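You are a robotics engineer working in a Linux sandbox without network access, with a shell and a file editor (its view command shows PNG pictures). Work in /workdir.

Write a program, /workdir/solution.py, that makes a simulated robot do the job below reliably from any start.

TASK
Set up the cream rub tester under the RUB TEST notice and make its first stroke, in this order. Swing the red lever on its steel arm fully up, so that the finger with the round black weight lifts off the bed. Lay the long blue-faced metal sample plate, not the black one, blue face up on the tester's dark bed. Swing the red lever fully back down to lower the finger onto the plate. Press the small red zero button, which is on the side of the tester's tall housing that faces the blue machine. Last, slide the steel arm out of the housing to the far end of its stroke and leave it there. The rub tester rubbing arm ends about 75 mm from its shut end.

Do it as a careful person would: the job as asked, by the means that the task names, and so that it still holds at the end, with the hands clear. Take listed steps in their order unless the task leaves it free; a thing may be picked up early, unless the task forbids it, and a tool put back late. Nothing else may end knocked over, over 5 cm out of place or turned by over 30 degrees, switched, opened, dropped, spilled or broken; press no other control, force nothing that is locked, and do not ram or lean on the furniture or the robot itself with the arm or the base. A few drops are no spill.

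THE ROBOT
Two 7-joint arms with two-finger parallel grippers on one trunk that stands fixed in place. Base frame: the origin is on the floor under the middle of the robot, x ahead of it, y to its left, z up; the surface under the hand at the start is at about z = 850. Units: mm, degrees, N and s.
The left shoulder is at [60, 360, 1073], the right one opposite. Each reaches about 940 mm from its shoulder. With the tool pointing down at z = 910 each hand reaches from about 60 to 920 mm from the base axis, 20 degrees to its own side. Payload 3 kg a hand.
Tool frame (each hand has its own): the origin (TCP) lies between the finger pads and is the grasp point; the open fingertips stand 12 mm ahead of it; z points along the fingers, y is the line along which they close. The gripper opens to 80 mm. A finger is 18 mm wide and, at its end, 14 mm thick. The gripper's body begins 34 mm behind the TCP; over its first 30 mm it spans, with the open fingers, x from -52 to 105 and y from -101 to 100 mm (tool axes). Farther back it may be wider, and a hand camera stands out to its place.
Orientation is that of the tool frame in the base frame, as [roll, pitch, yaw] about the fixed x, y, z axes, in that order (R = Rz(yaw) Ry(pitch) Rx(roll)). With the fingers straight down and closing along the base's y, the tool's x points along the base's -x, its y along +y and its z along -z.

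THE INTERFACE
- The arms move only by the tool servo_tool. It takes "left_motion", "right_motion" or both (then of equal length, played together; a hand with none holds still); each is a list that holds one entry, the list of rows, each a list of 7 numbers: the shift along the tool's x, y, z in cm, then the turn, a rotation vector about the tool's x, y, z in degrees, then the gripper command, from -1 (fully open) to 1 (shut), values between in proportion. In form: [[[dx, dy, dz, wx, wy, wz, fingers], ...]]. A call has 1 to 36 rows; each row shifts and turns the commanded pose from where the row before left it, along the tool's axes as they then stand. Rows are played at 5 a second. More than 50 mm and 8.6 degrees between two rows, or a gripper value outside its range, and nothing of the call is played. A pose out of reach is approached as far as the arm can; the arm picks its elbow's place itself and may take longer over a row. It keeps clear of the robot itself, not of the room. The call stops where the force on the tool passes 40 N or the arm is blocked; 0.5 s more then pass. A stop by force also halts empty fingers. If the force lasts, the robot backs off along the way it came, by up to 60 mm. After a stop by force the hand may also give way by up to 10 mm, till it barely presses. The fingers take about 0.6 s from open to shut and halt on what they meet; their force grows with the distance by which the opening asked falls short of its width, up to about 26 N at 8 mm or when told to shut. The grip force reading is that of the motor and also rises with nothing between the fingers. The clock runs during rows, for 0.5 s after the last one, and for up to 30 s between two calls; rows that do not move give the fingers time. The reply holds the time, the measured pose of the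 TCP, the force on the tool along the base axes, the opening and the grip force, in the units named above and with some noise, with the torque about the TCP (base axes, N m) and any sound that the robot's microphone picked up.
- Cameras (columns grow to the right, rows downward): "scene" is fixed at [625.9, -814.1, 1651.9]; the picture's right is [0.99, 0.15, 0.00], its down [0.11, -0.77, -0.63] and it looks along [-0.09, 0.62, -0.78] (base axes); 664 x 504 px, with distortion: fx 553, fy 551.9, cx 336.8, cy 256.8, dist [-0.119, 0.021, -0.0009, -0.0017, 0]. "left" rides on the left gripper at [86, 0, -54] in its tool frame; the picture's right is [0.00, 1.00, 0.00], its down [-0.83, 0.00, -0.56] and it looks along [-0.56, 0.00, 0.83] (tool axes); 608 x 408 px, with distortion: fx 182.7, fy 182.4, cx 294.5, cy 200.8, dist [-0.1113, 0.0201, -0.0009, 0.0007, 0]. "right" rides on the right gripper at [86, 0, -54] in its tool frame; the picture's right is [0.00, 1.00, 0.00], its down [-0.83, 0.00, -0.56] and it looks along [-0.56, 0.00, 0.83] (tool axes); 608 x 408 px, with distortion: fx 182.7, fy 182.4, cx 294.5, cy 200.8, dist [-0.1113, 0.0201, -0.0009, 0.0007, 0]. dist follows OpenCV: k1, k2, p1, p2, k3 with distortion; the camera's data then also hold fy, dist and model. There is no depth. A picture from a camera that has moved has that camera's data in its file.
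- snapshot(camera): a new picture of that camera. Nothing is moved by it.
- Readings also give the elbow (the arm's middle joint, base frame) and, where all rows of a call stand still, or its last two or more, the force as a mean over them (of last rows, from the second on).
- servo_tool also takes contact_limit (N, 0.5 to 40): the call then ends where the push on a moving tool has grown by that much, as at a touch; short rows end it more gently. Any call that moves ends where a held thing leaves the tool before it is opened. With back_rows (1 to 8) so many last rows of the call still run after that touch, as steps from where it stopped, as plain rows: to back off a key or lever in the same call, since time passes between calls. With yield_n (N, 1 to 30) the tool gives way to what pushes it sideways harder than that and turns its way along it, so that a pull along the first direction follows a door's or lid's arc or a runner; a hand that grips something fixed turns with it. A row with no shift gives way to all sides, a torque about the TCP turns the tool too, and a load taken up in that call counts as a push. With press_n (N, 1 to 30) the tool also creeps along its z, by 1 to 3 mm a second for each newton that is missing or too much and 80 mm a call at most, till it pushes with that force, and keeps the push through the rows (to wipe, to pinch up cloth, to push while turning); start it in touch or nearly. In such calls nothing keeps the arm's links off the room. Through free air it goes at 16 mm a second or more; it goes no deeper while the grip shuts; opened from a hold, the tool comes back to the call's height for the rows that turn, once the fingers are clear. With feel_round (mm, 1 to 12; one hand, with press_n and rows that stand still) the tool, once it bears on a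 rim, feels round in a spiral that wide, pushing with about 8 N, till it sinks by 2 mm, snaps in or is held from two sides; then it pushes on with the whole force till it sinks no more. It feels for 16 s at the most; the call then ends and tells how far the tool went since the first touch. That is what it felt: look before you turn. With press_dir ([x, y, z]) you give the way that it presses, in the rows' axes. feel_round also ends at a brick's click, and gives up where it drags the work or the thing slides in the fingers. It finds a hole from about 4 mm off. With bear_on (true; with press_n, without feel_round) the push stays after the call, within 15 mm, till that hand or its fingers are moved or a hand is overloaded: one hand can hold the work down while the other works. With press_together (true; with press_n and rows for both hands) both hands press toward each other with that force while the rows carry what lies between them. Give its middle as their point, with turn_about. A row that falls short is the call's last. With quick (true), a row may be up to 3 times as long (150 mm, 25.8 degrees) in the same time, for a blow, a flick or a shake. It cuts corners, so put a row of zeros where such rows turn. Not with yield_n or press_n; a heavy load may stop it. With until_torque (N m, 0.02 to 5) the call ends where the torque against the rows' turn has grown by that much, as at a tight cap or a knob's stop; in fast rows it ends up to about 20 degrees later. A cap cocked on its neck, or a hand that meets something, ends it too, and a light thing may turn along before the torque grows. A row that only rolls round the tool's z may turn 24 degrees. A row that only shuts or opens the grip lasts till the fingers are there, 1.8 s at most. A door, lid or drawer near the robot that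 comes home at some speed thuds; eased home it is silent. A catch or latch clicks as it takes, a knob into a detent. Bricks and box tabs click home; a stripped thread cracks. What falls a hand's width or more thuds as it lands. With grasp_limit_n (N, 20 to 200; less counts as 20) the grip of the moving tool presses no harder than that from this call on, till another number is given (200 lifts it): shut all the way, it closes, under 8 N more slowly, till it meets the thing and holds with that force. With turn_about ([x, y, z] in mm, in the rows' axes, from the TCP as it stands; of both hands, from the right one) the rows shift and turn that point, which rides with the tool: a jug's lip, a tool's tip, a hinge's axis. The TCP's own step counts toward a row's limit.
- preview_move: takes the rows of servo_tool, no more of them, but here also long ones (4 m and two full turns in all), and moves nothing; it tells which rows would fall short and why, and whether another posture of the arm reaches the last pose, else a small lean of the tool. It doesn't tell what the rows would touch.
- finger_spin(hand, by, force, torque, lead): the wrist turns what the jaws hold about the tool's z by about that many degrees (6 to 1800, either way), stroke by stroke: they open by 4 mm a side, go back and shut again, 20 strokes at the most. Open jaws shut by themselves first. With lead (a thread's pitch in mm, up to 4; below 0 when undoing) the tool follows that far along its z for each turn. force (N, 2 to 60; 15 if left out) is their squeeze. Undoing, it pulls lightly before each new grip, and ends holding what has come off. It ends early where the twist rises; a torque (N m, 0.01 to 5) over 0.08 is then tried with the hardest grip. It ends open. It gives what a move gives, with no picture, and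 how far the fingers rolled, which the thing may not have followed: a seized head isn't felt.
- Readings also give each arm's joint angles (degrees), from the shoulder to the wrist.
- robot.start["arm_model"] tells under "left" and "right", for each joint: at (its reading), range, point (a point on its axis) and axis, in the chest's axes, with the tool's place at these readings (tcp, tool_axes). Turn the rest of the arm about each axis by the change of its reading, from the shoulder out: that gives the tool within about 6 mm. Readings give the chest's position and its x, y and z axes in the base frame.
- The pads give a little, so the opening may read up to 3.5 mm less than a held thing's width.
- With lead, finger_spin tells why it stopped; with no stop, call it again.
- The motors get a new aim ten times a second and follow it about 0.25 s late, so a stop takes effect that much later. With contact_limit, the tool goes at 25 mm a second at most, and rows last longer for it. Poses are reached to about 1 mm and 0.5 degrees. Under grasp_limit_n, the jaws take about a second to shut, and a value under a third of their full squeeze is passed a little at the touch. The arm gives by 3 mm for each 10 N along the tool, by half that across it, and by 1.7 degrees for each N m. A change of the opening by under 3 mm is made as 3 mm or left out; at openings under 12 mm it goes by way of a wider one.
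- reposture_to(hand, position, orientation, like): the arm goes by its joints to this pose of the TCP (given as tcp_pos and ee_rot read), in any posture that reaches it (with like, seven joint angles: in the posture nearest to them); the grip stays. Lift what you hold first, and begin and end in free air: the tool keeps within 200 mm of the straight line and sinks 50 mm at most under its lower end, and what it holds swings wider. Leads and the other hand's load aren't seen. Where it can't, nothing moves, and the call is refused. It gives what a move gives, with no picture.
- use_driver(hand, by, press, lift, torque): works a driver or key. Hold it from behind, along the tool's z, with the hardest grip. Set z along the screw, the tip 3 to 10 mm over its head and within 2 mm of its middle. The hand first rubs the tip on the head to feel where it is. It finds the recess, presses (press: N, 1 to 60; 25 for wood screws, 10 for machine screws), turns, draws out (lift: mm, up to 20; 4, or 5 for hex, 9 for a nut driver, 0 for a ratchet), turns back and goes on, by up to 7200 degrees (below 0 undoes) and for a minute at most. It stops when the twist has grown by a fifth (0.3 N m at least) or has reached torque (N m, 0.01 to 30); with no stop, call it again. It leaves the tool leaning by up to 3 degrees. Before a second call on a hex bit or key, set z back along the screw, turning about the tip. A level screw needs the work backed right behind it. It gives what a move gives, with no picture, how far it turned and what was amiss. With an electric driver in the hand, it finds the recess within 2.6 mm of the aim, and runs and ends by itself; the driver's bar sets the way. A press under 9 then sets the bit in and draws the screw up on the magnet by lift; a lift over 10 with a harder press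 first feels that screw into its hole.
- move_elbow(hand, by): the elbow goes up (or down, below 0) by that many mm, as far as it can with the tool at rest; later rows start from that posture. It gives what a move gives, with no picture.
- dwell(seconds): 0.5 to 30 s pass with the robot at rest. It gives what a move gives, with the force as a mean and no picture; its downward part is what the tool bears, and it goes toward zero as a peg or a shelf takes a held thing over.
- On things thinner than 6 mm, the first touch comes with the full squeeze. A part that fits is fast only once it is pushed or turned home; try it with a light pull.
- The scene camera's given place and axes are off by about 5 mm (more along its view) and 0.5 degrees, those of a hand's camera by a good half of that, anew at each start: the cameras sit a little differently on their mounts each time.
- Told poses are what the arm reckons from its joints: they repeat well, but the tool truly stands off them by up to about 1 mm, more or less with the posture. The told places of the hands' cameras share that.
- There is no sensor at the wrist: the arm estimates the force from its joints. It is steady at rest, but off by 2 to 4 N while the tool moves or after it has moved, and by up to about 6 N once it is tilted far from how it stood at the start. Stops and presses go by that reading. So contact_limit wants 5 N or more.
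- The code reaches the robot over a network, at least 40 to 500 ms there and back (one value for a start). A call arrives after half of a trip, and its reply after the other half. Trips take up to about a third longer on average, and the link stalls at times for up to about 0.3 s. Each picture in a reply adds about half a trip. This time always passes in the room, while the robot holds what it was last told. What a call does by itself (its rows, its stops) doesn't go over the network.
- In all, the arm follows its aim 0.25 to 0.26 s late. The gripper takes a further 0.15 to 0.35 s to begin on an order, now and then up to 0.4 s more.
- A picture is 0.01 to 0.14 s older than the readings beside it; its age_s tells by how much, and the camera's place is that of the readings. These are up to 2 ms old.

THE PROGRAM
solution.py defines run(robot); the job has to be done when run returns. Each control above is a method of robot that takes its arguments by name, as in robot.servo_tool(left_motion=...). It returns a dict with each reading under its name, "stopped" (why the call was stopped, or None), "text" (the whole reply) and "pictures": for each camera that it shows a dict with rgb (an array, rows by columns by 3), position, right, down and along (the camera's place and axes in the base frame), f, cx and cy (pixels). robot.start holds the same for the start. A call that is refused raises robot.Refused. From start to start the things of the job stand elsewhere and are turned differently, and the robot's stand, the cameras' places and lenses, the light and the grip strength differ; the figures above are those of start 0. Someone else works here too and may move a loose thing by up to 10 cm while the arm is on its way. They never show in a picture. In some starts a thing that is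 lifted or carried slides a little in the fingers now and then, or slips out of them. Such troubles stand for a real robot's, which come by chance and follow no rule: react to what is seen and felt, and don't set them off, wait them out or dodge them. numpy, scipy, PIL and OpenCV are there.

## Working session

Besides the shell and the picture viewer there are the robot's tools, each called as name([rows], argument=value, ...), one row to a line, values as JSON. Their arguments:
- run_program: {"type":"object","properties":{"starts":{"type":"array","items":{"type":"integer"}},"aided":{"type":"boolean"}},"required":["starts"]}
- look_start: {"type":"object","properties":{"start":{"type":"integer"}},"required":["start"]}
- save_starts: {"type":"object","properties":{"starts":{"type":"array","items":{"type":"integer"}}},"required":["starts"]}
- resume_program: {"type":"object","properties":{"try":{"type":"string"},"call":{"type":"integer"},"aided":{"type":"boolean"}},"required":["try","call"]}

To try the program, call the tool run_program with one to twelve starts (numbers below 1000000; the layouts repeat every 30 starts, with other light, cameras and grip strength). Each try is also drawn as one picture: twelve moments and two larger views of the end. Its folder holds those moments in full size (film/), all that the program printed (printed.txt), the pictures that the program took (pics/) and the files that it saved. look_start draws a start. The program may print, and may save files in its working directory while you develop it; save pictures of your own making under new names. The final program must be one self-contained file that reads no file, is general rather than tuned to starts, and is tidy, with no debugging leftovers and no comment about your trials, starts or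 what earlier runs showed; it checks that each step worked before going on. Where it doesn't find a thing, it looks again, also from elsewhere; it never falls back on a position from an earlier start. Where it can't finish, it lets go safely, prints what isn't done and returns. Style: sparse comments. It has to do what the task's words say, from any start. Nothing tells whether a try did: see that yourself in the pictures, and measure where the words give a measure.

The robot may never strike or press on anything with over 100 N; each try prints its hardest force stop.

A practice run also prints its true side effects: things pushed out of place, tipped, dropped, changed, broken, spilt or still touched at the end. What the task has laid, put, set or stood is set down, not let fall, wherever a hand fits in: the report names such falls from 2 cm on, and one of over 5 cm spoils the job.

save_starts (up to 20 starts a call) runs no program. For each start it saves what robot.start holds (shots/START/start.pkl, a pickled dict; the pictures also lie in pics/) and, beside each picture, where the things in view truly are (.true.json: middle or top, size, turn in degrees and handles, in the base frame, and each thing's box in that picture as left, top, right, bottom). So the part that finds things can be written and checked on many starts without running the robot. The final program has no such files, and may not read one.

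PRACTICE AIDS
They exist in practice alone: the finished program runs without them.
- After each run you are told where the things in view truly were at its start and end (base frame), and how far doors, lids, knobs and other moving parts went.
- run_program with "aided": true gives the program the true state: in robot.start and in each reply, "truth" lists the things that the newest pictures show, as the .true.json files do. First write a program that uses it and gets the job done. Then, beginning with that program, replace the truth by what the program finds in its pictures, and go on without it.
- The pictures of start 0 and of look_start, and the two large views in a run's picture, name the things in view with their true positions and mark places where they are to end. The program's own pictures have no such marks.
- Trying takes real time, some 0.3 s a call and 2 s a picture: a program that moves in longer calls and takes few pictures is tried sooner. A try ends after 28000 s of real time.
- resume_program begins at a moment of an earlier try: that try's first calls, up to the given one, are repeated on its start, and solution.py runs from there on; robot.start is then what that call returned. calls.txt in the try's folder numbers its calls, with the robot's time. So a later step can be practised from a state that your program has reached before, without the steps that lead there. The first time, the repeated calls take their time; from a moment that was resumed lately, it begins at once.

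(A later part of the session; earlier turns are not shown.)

run_program(starts=[2042,2052,2053,2054,2055,2056,2057,2058,2059,2060])

```text
start 2042: the program ran to its end; ended at 287 s after 131 calls; force stops 0; side effects: none; picture: runs/032_start2042/film.png
truly, at the start (base frame, mm): rub tester lift lever middle [487.0, -824.0, 936.0], turned to -0.0 degrees (shut 0.0, open 50.0); rub sample plate middle [708.0, -406.0, 853.0], turned 23.0 degrees; rub tester bed top [591.0, -746.0, 880.0], turned -135.0 degrees; rub tester zero button middle [366.0, -971.0, 970.0], slid to -0.0 (shut 0.0, open 4.0); rub tester rubbing arm middle [467.0, -870.0, 935.0], slid to 0.0 (shut 0.0, open 85.0); shade card middle [803.0, -251.0, 852.0], turned -135.0 degrees
truly, at the end (base frame, mm): rub tester lift lever middle [542.0, -770.0, 936.0], turned to 0.0 degrees (shut 0.0, open 50.0); rub sample plate middle [591.0, -747.0, 883.0], turned -135.0 degrees; rub tester bed top [591.0, -746.0, 880.0], turned -135.0 degrees; rub tester zero button middle [366.0, -971.0, 970.0], slid to -0.0 (shut 0.0, open 4.0); rub tester rubbing arm middle [521.0, -815.0, 935.0], slid to 76.8 (shut 0.0, open 85.0)
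truly, parts that move: rub tester lift lever turns from 0 (shut) to 50 (open) degrees: -0 at the start, -0 to 50 on the way, 0 at the end; rub tester zero button slides from 0 (shut) to 4 (open) mm: -0 at the start, -0 to 4 on the way, -0 at the end; rub tester rubbing arm slides from 0 (shut) to 85 (open) mm: 0 at the start, 0 to 76.8 on the way, 76.8 at the end; rub tester weighted finger slides from 0 (shut) to 20 (open) mm: -0 at the start, -0 to 20 on the way, 6.6 at the end; rub tester crank turns from 0 (shut) to 360 (open) degrees: 0 at the start, 0 to 0 on the way, 0 at the end; hinge cycler power switch turns from 0 (shut) to 90 (open) degrees: 0 at the start, 0 to 0 on the way, 0 at the end; shade booth read button slides from 0 (shut) to 4 (open) mm: -0 at the start, -0 to -0 on the way, -0 at the end; hinge cycler flex button slides from 0 (shut) to 4 (open) mm: -0 at the start, -0 to -0 on the way, -0 at the end
Done.

start 2052: the program ran to its end; ended at 209 s after 118 calls; force stops 0; side effects: none; picture: runs/032_start2052/film.png
truly, at the start (base frame, mm): rub tester lift lever middle [677.0, -388.0, 936.0], turned to -0.0 degrees (shut 0.0, open 50.0); rub sample plate middle [582.0, -111.0, 853.0], turned -145.0 degrees; rub tester bed top [695.0, -260.0, 880.0], turned -90.0 degrees; rub tester zero button middle [695.0, -578.0, 970.0], slid to -0.0 (shut 0.0, open 4.0); rub tester rubbing arm middle [695.0, -435.0, 935.0], slid to 0.0 (shut 0.0, open 85.0); rub tester weighted finger middle [695.0, -320.0, 966.0], slid to -0.0 (shut 0.0, open 20.0); rub sample plate middle [475.0, -497.0, 853.0], turned -90.0 degrees; rub tester crank middle [620.0, -515.0, 923.0], turned to 0.0 degrees (shut 0.0, open 360.0)
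truly, at the end (base frame, mm): rub tester lift lever middle [677.0, -311.0, 936.0], turned to 0.0 degrees (shut 0.0, open 50.0); rub sample plate middle [695.0, -261.0, 883.0], turned 90.0 degrees; rub tester bed top [695.0, -260.0, 880.0], turned -90.0 degrees; rub tester zero button middle [695.0, -578.0, 970.0], slid to -0.0 (shut 0.0, open 4.0); rub tester rubbing arm middle [695.0, -357.0, 935.0], slid to 77.5 (shut 0.0, open 85.0); rub sample plate middle [475.0, -497.0, 853.0], turned -90.0 degrees; rub tester crank middle [620.0, -515.0, 923.0], turned to 0.0 degrees (shut 0.0, open 360.0); shade card middle [495.0, 380.0, 852.0], turned -90.0 degrees; rub tester weighted finger middle [695.0, -242.0, 972.0], slid to 6.6 (shut 0.0, open 20.0); foam sample middle [505.0, 740.0, 858.0], turned -90.0 degrees
truly, parts that move: rub tester lift lever turns from 0 (shut) to 50 (open) degrees: -0 at the start, -0 to 50 on the way, 0 at the end; rub tester zero button slides from 0 (shut) to 4 (open) mm: -0 at the start, -0 to 4 on the way, -0 at the end; rub tester rubbing arm slides from 0 (shut) to 85 (open) mm: 0 at the start, 0 to 77.5 on the way, 77.5 at the end; rub tester weighted finger slides from 0 (shut) to 20 (open) mm: -0 at the start, -0 to 20 on the way, 6.6 at the end; rub tester crank turns from 0 (shut) to 360 (open) degrees: 0 at the start, 0 to 0 on the way, 0 at the end; hinge cycler power switch turns from 0 (shut) to 90 (open) degrees: 0 at the start, 0 to 0 on the way, 0 at the end; hinge cycler flex button slides from 0 (shut) to 4 (open) mm: -0 at the start, -0 to -0 on the way, -0 at the end; hinge cycler guard turns from 0 (shut) to 85 (open) degrees: -0 at the start, -0 to -0 on the way, -0 at the end
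Done.

start 2053: the program ran to its end; ended at 240 s after 122 calls; force stops 0; side effects: none; picture: runs/032_start2053/film.png
truly, at the start (base frame, mm): rub tester lift lever middle [677.0, -288.0, 936.0], turned to -0.0 degrees (shut 0.0, open 50.0); rub sample plate middle [514.0, -108.0, 853.0], turned -3.0 degrees; rub tester bed top [695.0, -160.0, 880.0], turned -90.0 degrees; rub tester rubbing arm middle [695.0, -335.0, 935.0], slid to 0.0 (shut 0.0, open 85.0); rub tester crank middle [620.0, -415.0, 923.0], turned to 0.0 degrees (shut 0.0, open 360.0); rub sample plate middle [475.0, -399.0, 853.0], turned -90.0 degrees; rub tester weighted finger middle [695.0, -220.0, 966.0], slid to -0.0 (shut 0.0, open 20.0)
truly, at the end (base frame, mm): rub tester lift lever middle [677.0, -212.0, 936.0], turned to 0.0 degrees (shut 0.0, open 50.0); rub sample plate middle [695.0, -161.0, 883.0], turned -90.0 degrees; rub tester bed top [695.0, -160.0, 880.0], turned -90.0 degrees; rub tester rubbing arm middle [695.0, -258.0, 935.0], slid to 77.0 (shut 0.0, open 85.0); rub sample plate middle [475.0, -399.0, 853.0], turned -90.0 degrees; rub tester crank middle [620.0, -415.0, 923.0], turned to 0.0 degrees (shut 0.0, open 360.0); shade card middle [495.0, 480.0, 852.0], turned -90.0 degrees; shade card middle [495.0, 340.0, 852.0], turned -90.0 degrees
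truly, parts that move: rub tester lift lever turns from 0 (shut) to 50 (open) degrees: -0 at the start, -0 to 50 on the way, 0 at the end; rub tester rubbing arm slides from 0 (shut) to 85 (open) mm: 0 at the start, 0 to 77 on the way, 77 at the end; rub tester crank turns from 0 (shut) to 360 (open) degrees: 0 at the start, 0 to 0 on the way, 0 at the end; rub tester weighted finger slides from 0 (shut) to 20 (open) mm: -0 at the start, -0 to 20 on the way, 6.6 at the end; hinge cycler power switch turns from 0 (shut) to 90 (open) degrees: 0 at the start, 0 to 0 on the way, 0 at the end; hinge cycler flex button slides from 0 (shut) to 4 (open) mm: -0 at the start, -0 to -0 on the way, -0 at the end; hinge cycler guard turns from 0 (shut) to 85 (open) degrees: -0 at the start, -0 to -0 on the way, -0 at the end; hinge cycler swing arm turns from 0 (shut) to 60 (open) degrees: -0 at the start, -0 to -0 on the way, -0 at the end
Done.

start 2054: the program ran to its end; ended at 214 s after 123 calls; force stops 0; side effects: none; picture: runs/032_start2054/film.png
truly, at the start (base frame, mm): rub tester lift lever middle [727.0, -238.0, 936.0], turned to -0.0 degrees (shut 0.0, open 50.0); rub sample plate middle [573.0, 269.0, 853.0], turned 9.0 degrees; rub tester bed top [745.0, -110.0, 880.0], turned -90.0 degrees; rub tester zero button middle [745.0, -428.0, 970.0], slid to -0.0 (shut 0.0, open 4.0); rub tester rubbing arm middle [745.0, -285.0, 935.0], slid to 0.0 (shut 0.0, open 85.0); rub tester crank middle [670.0, -365.0, 923.0], turned to 0.0 degrees (shut 0.0, open 360.0); rub sample plate middle [525.0, -191.0, 853.0], turned -90.0 degrees; hinge cycler power switch middle [653.0, -680.0, 905.0], turned to 0.0 degrees (shut 0.0, open 90.0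)
truly, at the end (base frame, mm): rub tester lift lever middle [727.0, -161.0, 936.0], turned to 0.0 degrees (shut 0.0, open 50.0); rub sample plate middle [744.0, -110.0, 883.0], turned -90.0 degrees; rub tester bed top [745.0, -110.0, 880.0], turned -90.0 degrees; rub tester zero button middle [745.0, -428.0, 970.0], slid to -0.0 (shut 0.0, open 4.0); rub tester rubbing arm middle [745.0, -208.0, 935.0], slid to 77.4 (shut 0.0, open 85.0); rub tester crank middle [670.0, -365.0, 923.0], turned to 0.0 degrees (shut 0.0, open 360.0); shade card middle [545.0, 530.0, 852.0], turned -90.0 degrees; rub sample plate middle [525.0, -191.0, 853.0], turned -90.0 degrees; shade card middle [545.0, 390.0, 852.0], turned -90.0 degrees
truly, parts that move: rub tester lift lever turns from 0 (shut) to 50 (open) degrees: -0 at the start, -0 to 50 on the way, 0 at the end; rub tester zero button slides from 0 (shut) to 4 (open) mm: -0 at the start, -0 to 4 on the way, -0 at the end; rub tester rubbing arm slides from 0 (shut) to 85 (open) mm: 0 at the start, 0 to 77.4 on the way, 77.4 at the end; rub tester crank turns from 0 (shut) to 360 (open) degrees: 0 at the start, 0 to 0 on the way, 0 at the end; hinge cycler power switch turns from 0 (shut) to 90 (open) degrees: 0 at the start, 0 to 0 on the way, 0 at the end; rub tester weighted finger slides from 0 (shut) to 20 (open) mm: -0 at the start, -0 to 20 on the way, 6.6 at the end; hinge cycler flex button slides from 0 (shut) to 4 (open) mm: -0 at the start, -0 to -0 on the way, -0 at the end; hinge cycler guard turns from 0 (shut) to 85 (open) degrees: -0 at the start, -0 to -0 on the way, -0 at the end
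Done.

start 2055: the program ran to its end; ended at 244 s after 123 calls; force stops 0; side effects: none; picture: runs/032_start2055/film.png
truly, at the start (base frame, mm): rub tester lift lever middle [727.0, -238.0, 936.0], turned to -0.0 degrees (shut 0.0, open 50.0); rub sample plate middle [553.0, 214.0, 853.0], turned 76.0 degrees; rub tester bed top [745.0, -110.0, 880.0], turned -90.0 degrees; rub tester zero button middle [745.0, -428.0, 970.0], slid to -0.0 (shut 0.0, open 4.0); rub tester rubbing arm middle [745.0, -285.0, 935.0], slid to 0.0 (shut 0.0, open 85.0); rub tester weighted finger middle [745.0, -170.0, 966.0], slid to -0.0 (shut 0.0, open 20.0); rub tester crank middle [670.0, -365.0, 923.0], turned to 0.0 degrees (shut 0.0, open 360.0); rub sample plate middle [525.0, -330.0, 853.0], turned -90.0 degrees; hinge cycler power switch middle [653.0, -680.0, 905.0], turned to 0.0 degrees (shut 0.0, open 90.0); knee hinge with blue pads middle [520.0, -735.0, 856.0], turned -90.0 degrees; knee hinge with black pads middle [575.0, -735.0, 856.0], turned -90.0 degrees; hinge cycler flex button middle [657.0, -770.0, 912.0], slid to -0.0 (shut 0.0, open 4.0); hinge cycler guard middle [765.0, -790.0, 1036.0], turned to -0.0 degrees (shut 0.0, open 85.0)
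truly, at the end (base frame, mm): rub tester lift lever middle [727.0, -162.0, 936.0], turned to 0.0 degrees (shut 0.0, open 50.0); rub sample plate middle [744.0, -112.0, 883.0], turned -90.0 degrees; rub tester bed top [745.0, -110.0, 880.0], turned -90.0 degrees; rub tester zero button middle [745.0, -428.0, 970.0], slid to -0.0 (shut 0.0, open 4.0); rub tester rubbing arm middle [745.0, -208.0, 935.0], slid to 76.6 (shut 0.0, open 85.0); rub sample plate middle [525.0, -330.0, 853.0], turned -90.0 degrees; rub tester crank middle [670.0, -365.0, 923.0], turned to 0.0 degrees (shut 0.0, open 360.0); shade card middle [545.0, 530.0, 852.0], turned -90.0 degrees; shade card middle [545.0, 390.0, 852.0], turned -90.0 degrees
truly, parts that move: rub tester lift lever turns from 0 (shut) to 50 (open) degrees: -0 at the start, -0 to 50 on the way, 0 at the end; rub tester zero button slides from 0 (shut) to 4 (open) mm: -0 at the start, -0 to 4 on the way, -0 at the end; rub tester rubbing arm slides from 0 (shut) to 85 (open) mm: 0 at the start, 0 to 76.6 on the way, 76.6 at the end; rub tester weighted finger slides from 0 (shut) to 20 (open) mm: -0 at the start, -0 to 20 on the way, 6.6 at the end; rub tester crank turns from 0 (shut) to 360 (open) degrees: 0 at the start, 0 to 0 on the way, 0 at the end; hinge cycler power switch turns from 0 (shut) to 90 (open) degrees: 0 at the start, 0 to 0 on the way, 0 at the end; hinge cycler flex button slides from 0 (shut) to 4 (open) mm: -0 at the start, -0 to -0 on the way, -0 at the end; hinge cycler guard turns from 0 (shut) to 85 (open) degrees: -0 at the start, -0 to -0 on the way, -0 at the end
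Done.

start 2056: the program ran to its end; ended at 229 s after 130 calls; force stops 0; side effects: none; picture: runs/032_start2056/film.png
truly, at the start (base frame, mm): rub tester lift lever middle [677.0, -288.0, 936.0], turned to -0.0 degrees (shut 0.0, open 50.0); rub sample plate middle [486.0, 20.0, 853.0], turned -59.0 degrees; rub tester bed top [695.0, -160.0, 880.0], turned -90.0 degrees; rub tester zero button middle [695.0, -478.0, 970.0], slid to -0.0 (shut 0.0, open 4.0); rub tester rubbing arm middle [695.0, -335.0, 935.0], slid to 0.0 (shut 0.0, open 85.0); rub sample plate middle [475.0, -359.0, 853.0], turned -90.0 degrees; rub tester crank middle [620.0, -415.0, 923.0], turned to 0.0 degrees (shut 0.0, open 360.0); rub tester weighted finger middle [695.0, -220.0, 966.0], slid to -0.0 (shut 0.0, open 20.0)
truly, at the end (base frame, mm): rub tester lift lever middle [677.0, -209.0, 936.0], turned to 0.0 degrees (shut 0.0, open 50.0); rub sample plate middle [695.0, -159.0, 883.0], turned -90.0 degrees; rub tester bed top [695.0, -160.0, 880.0], turned -90.0 degrees; rub tester zero button middle [695.0, -478.0, 970.0], slid to -0.0 (shut 0.0, open 4.0); rub tester rubbing arm middle [695.0, -256.0, 935.0], slid to 79.4 (shut 0.0, open 85.0); rub sample plate middle [475.0, -359.0, 853.0], turned -90.0 degrees; rub tester crank middle [620.0, -415.0, 923.0], turned to 0.0 degrees (shut 0.0, open 360.0); shade card middle [495.0, 480.0, 852.0], turned -90.0 degrees; shade card middle [495.0, 340.0, 852.0], turned -90.0 degrees
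truly, parts that move: rub tester lift lever turns from 0 (shut) to 50 (open) degrees: -0 at the start, -0 to 50 on the way, 0 at the end; rub tester zero button slides from 0 (shut) to 4 (open) mm: -0 at the start, -0 to 4 on the way, -0 at the end; rub tester rubbing arm slides from 0 (shut) to 85 (open) mm: 0 at the start, 0 to 79.4 on the way, 79.4 at the end; rub tester crank turns from 0 (shut) to 360 (open) degrees: 0 at the start, 0 to 0 on the way, 0 at the end; rub tester weighted finger slides from 0 (shut) to 20 (open) mm: -0 at the start, -0 to 20 on the way, 6.6 at the end; hinge cycler power switch turns from 0 (shut) to 90 (open) degrees: 0 at the start, 0 to 0 on the way, 0 at the end; hinge cycler flex button slides from 0 (shut) to 4 (open) mm: -0 at the start, -0 to -0 on the way, -0 at the end; hinge cycler guard turns from 0 (shut) to 85 (open) degrees: -0 at the start, -0 to -0 on the way, -0 at the end
Done.

start 2057: the program ran to its end; ended at 213 s after 121 calls; force stops 0; side effects: none; picture: runs/032_start2057/film.png
truly, at the start (base frame, mm): rub tester lift lever middle [727.0, -238.0, 936.0], turned to -0.0 degrees (shut 0.0, open 50.0); rub sample plate middle [547.0, 105.0, 853.0], turned 41.0 degrees; rub tester bed top [745.0, -110.0, 880.0], turned -90.0 degrees; rub tester zero button middle [745.0, -428.0, 970.0], slid to -0.0 (shut 0.0, open 4.0); rub tester rubbing arm middle [745.0, -285.0, 935.0], slid to 0.0 (shut 0.0, open 85.0); rub tester weighted finger middle [745.0, -170.0, 966.0], slid to -0.0 (shut 0.0, open 20.0); rub tester crank middle [670.0, -365.0, 923.0], turned to 0.0 degrees (shut 0.0, open 360.0); rub sample plate middle [525.0, -311.0, 853.0], turned -90.0 degrees; hinge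 cycler power switch middle [653.0, -680.0, 905.0], turned to 0.0 degrees (shut 0.0, open 90.0); knee hinge with blue pads middle [520.0, -735.0, 856.0], turned -90.0 degrees
truly, at the end (base frame, mm): rub tester lift lever middle [727.0, -161.0, 936.0], turned to 0.0 degrees (shut 0.0, open 50.0); rub sample plate middle [745.0, -110.0, 883.0], turned -90.0 degrees; rub tester bed top [745.0, -110.0, 880.0], turned -90.0 degrees; rub tester zero button middle [745.0, -428.0, 970.0], slid to -0.0 (shut 0.0, open 4.0); rub tester rubbing arm middle [745.0, -207.0, 935.0], slid to 77.6 (shut 0.0, open 85.0); rub sample plate middle [525.0, -311.0, 853.0], turned -90.0 degrees; rub tester crank middle [670.0, -365.0, 923.0], turned to 0.0 degrees (shut 0.0, open 360.0); shade card middle [545.0, 530.0, 852.0], turned -90.0 degrees; shade card middle [545.0, 390.0, 852.0], turned -90.0 degrees
truly, parts that move: rub tester lift lever turns from 0 (shut) to 50 (open) degrees: -0 at the start, -0 to 50 on the way, 0 at the end; rub tester zero button slides from 0 (shut) to 4 (open) mm: -0 at the start, -0 to 4 on the way, -0 at the end; rub tester rubbing arm slides from 0 (shut) to 85 (open) mm: 0 at the start, 0 to 77.6 on the way, 77.6 at the end; rub tester weighted finger slides from 0 (shut) to 20 (open) mm: -0 at the start, -0 to 20 on the way, 6.6 at the end; rub tester crank turns from 0 (shut) to 360 (open) degrees: 0 at the start, 0 to 0 on the way, 0 at the end; hinge cycler power switch turns from 0 (shut) to 90 (open) degrees: 0 at the start, 0 to 0 on the way, 0 at the end; hinge cycler flex button slides from 0 (shut) to 4 (open) mm: -0 at the start, -0 to -0 on the way, -0 at the end; hinge cycler guard turns from 0 (shut) to 85 (open) degrees: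 -0 at the start, -0 to -0 on the way, -0 at the end
Done.

start 2058: the program ran to its end; ended at 216 s after 110 calls; force stops 0; side effects: none; picture: runs/032_start2058/film.png
truly, at the start (base frame, mm): rub tester lift lever middle [627.0, -238.0, 936.0], turned to -0.0 degrees (shut 0.0, open 50.0); rub sample plate middle [435.0, -106.0, 853.0], turned -43.0 degrees; rub tester bed top [645.0, -110.0, 880.0], turned -90.0 degrees; rub tester zero button middle [645.0, -428.0, 970.0], slid to -0.0 (shut 0.0, open 4.0); rub tester rubbing arm middle [645.0, -285.0, 935.0], slid to 0.0 (shut 0.0, open 85.0); rub tester crank middle [570.0, -365.0, 923.0], turned to 0.0 degrees (shut 0.0, open 360.0); rub sample plate middle [425.0, -397.0, 853.0], turned -90.0 degrees; hinge cycler power switch middle [553.0, -680.0, 905.0], turned to 0.0 degrees (shut 0.0, open 90.0); rub tester weighted finger middle [645.0, -170.0, 966.0], slid to -0.0 (shut 0.0, open 20.0); hinge cycler flex button middle [557.0, -770.0, 912.0], slid to -0.0 (shut 0.0, open 4.0); hinge cycler guard middle [665.0, -790.0, 1036.0], turned to -0.0 degrees (shut 0.0, open 85.0); knee hinge with black pads middle [475.0, -735.0, 856.0], turned -90.0 degrees; knee hinge with blue pads middle [420.0, -735.0, 856.0], turned -90.0 degrees
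truly, at the end (base frame, mm): rub tester lift lever middle [627.0, -160.0, 936.0], turned to 0.0 degrees (shut 0.0, open 50.0); rub sample plate middle [645.0, -110.0, 883.0], turned -90.0 degrees; rub tester bed top [645.0, -110.0, 880.0], turned -90.0 degrees; rub tester zero button middle [645.0, -428.0, 970.0], slid to -0.0 (shut 0.0, open 4.0); rub tester rubbing arm middle [645.0, -207.0, 935.0], slid to 78.3 (shut 0.0, open 85.0); rub tester crank middle [570.0, -365.0, 923.0], turned to 0.0 degrees (shut 0.0, open 360.0); rub sample plate middle [425.0, -397.0, 853.0], turned -90.0 degrees; shade card middle [445.0, 530.0, 852.0], turned -90.0 degrees; shade card middle [445.0, 390.0, 852.0], turned -90.0 degrees
truly, parts that move: rub tester lift lever turns from 0 (shut) to 50 (open) degrees: -0 at the start, -0 to 50 on the way, 0 at the end; rub tester zero button slides from 0 (shut) to 4 (open) mm: -0 at the start, -0 to 4 on the way, -0 at the end; rub tester rubbing arm slides from 0 (shut) to 85 (open) mm: 0 at the start, 0 to 78.3 on the way, 78.3 at the end; rub tester crank turns from 0 (shut) to 360 (open) degrees: 0 at the start, 0 to 0 on the way, 0 at the end; hinge cycler power switch turns from 0 (shut) to 90 (open) degrees: 0 at the start, 0 to 0 on the way, 0 at the end; rub tester weighted finger slides from 0 (shut) to 20 (open) mm: -0 at the start, -0 to 20 on the way, 6.6 at the end; hinge cycler flex button slides from 0 (shut) to 4 (open) mm: -0 at the start, -0 to -0 on the way, -0 at the end; hinge cycler guard turns from 0 (shut) to 85 (open) degrees: -0 at the start, -0 to -0 on the way, -0 at the end
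Done.

start 2059: the program ran to its end; ended at 241 s after 139 calls; force stops 0; side effects: none; picture: runs/032_start2059/film.png
truly, at the start (base frame, mm): rub tester lift lever middle [627.0, -238.0, 936.0], turned to -0.0 degrees (shut 0.0, open 50.0); rub sample plate middle [441.0, 223.0, 853.0], turned 96.0 degrees; rub tester bed top [645.0, -110.0, 880.0], turned -90.0 degrees; rub tester zero button middle [645.0, -428.0, 970.0], slid to -0.0 (shut 0.0, open 4.0); rub tester rubbing arm middle [645.0, -285.0, 935.0], slid to 0.0 (shut 0.0, open 85.0); rub tester crank middle [570.0, -365.0, 923.0], turned to 0.0 degrees (shut 0.0, open 360.0); rub tester weighted finger middle [645.0, -170.0, 966.0], slid to -0.0 (shut 0.0, open 20.0); rub sample plate middle [425.0, -205.0, 853.0], turned -90.0 degrees; hinge cycler power switch middle [553.0, -680.0, 905.0], turned to 0.0 degrees (shut 0.0, open 90.0)
truly, at the end (base frame, mm): rub tester lift lever middle [627.0, -162.0, 936.0], turned to 0.0 degrees (shut 0.0, open 50.0); rub sample plate middle [645.0, -110.0, 883.0], turned -90.0 degrees; rub tester bed top [645.0, -110.0, 880.0], turned -90.0 degrees; rub tester zero button middle [645.0, -428.0, 970.0], slid to -0.0 (shut 0.0, open 4.0); rub tester rubbing arm middle [645.0, -209.0, 935.0], slid to 76.2 (shut 0.0, open 85.0); shade booth light selector middle [534.0, 530.0, 1325.0], turned to 0.0 degrees (shut 0.0, open 120.0); shade booth power switch middle [533.0, 640.0, 1325.0], turned to 0.0 degrees (shut 0.0, open 90.0); rub tester crank middle [570.0, -365.0, 923.0], turned to 0.0 degrees (shut 0.0, open 360.0); shade card middle [445.0, 530.0, 852.0], turned -90.0 degrees; shade card middle [445.0, 390.0,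 852.0], turned -90.0 degrees; rub sample plate middle [425.0, -205.0, 853.0], turned -90.0 degrees
truly, parts that move: rub tester lift lever turns from 0 (shut) to 50 (open) degrees: -0 at the start, -0 to 50 on the way, 0 at the end; rub tester zero button slides from 0 (shut) to 4 (open) mm: -0 at the start, -0 to 4 on the way, -0 at the end; rub tester rubbing arm slides from 0 (shut) to 85 (open) mm: 0 at the start, 0 to 76.2 on the way, 76.2 at the end; rub tester crank turns from 0 (shut) to 360 (open) degrees: 0 at the start, 0 to 0 on the way, 0 at the end; rub tester weighted finger slides from 0 (shut) to 20 (open) mm: -0 at the start, -0 to 20 on the way, 6.6 at the end; hinge cycler power switch turns from 0 (shut) to 90 (open) degrees: 0 at the start, 0 to 0 on the way, 0 at the end; shade booth light selector turns from 0 (shut) to 120 (open) degrees: 0 at the start, 0 to 0 on the way, 0 at the end; shade booth power switch turns from 0 (shut) to 90 (open) degrees: 0 at the start, 0 to 0 on the way, 0 at the end
Done.

start 2060: the program ran to its end; ended at 222 s after 122 calls; force stops 0; side effects: none; picture: runs/032_start2060/film.png
truly, at the start (base frame, mm): rub tester lift lever middle [417.0, -753.0, 936.0], turned to -0.0 degrees (shut 0.0, open 50.0); rub sample plate middle [497.0, -380.0, 853.0], turned -162.0 degrees; rub tester bed top [520.0, -675.0, 880.0], turned -135.0 degrees; rub tester zero button middle [295.0, -900.0, 970.0], slid to -0.0 (shut 0.0, open 4.0); rub tester rubbing arm middle [396.0, -799.0, 935.0], slid to 0.0 (shut 0.0, open 85.0); shade card middle [732.0, -180.0, 852.0], turned -135.0 degrees; shade booth read button middle [811.0, -231.0, 1335.0], slid to -0.0 (shut 0.0, open 4.0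); shade booth light selector middle [894.0, -144.0, 1325.0], turned to 0.0 degrees (shut 0.0, open 120.0); shade card middle [831.0, -81.0, 852.0], turned -135.0 degrees; rub tester weighted finger middle [478.0, -718.0, 966.0], slid to -0.0 (shut 0.0, open 20.0)
truly, at the end (base frame, mm): rub tester lift lever middle [471.0, -699.0, 936.0], turned to 0.0 degrees (shut 0.0, open 50.0); rub sample plate middle [521.0, -675.0, 883.0], turned 45.0 degrees; rub tester bed top [520.0, -675.0, 880.0], turned -135.0 degrees; rub tester zero button middle [295.0, -900.0, 970.0], slid to -0.0 (shut 0.0, open 4.0); rub tester rubbing arm middle [451.0, -744.0, 935.0], slid to 77.4 (shut 0.0, open 85.0); rub tester weighted finger middle [532.0, -663.0, 972.0], slid to 6.6 (shut 0.0, open 20.0)
truly, parts that move: rub tester lift lever turns from 0 (shut) to 50 (open) degrees: -0 at the start, -0 to 49.9 on the way, 0 at the end; rub tester zero button slides from 0 (shut) to 4 (open) mm: -0 at the start, -0 to 4 on the way, -0 at the end; rub tester rubbing arm slides from 0 (shut) to 85 (open) mm: 0 at the start, 0 to 77.4 on the way, 77.4 at the end; shade booth read button slides from 0 (shut) to 4 (open) mm: -0 at the start, -0 to -0 on the way, -0 at the end; shade booth light selector turns from 0 (shut) to 120 (open) degrees: 0 at the start, 0 to 0 on the way, 0 at the end; rub tester weighted finger slides from 0 (shut) to 20 (open) mm: -0 at the start, -0 to 20 on the way, 6.6 at the end; rub tester crank turns from 0 (shut) to 360 (open) degrees: 0 at the start, 0 to 0 on the way, 0 at the end; hinge cycler power switch turns from 0 (shut) to 90 (open) degrees: 0 at the start, 0 to 0 on the way, 0 at the end
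Done.
```

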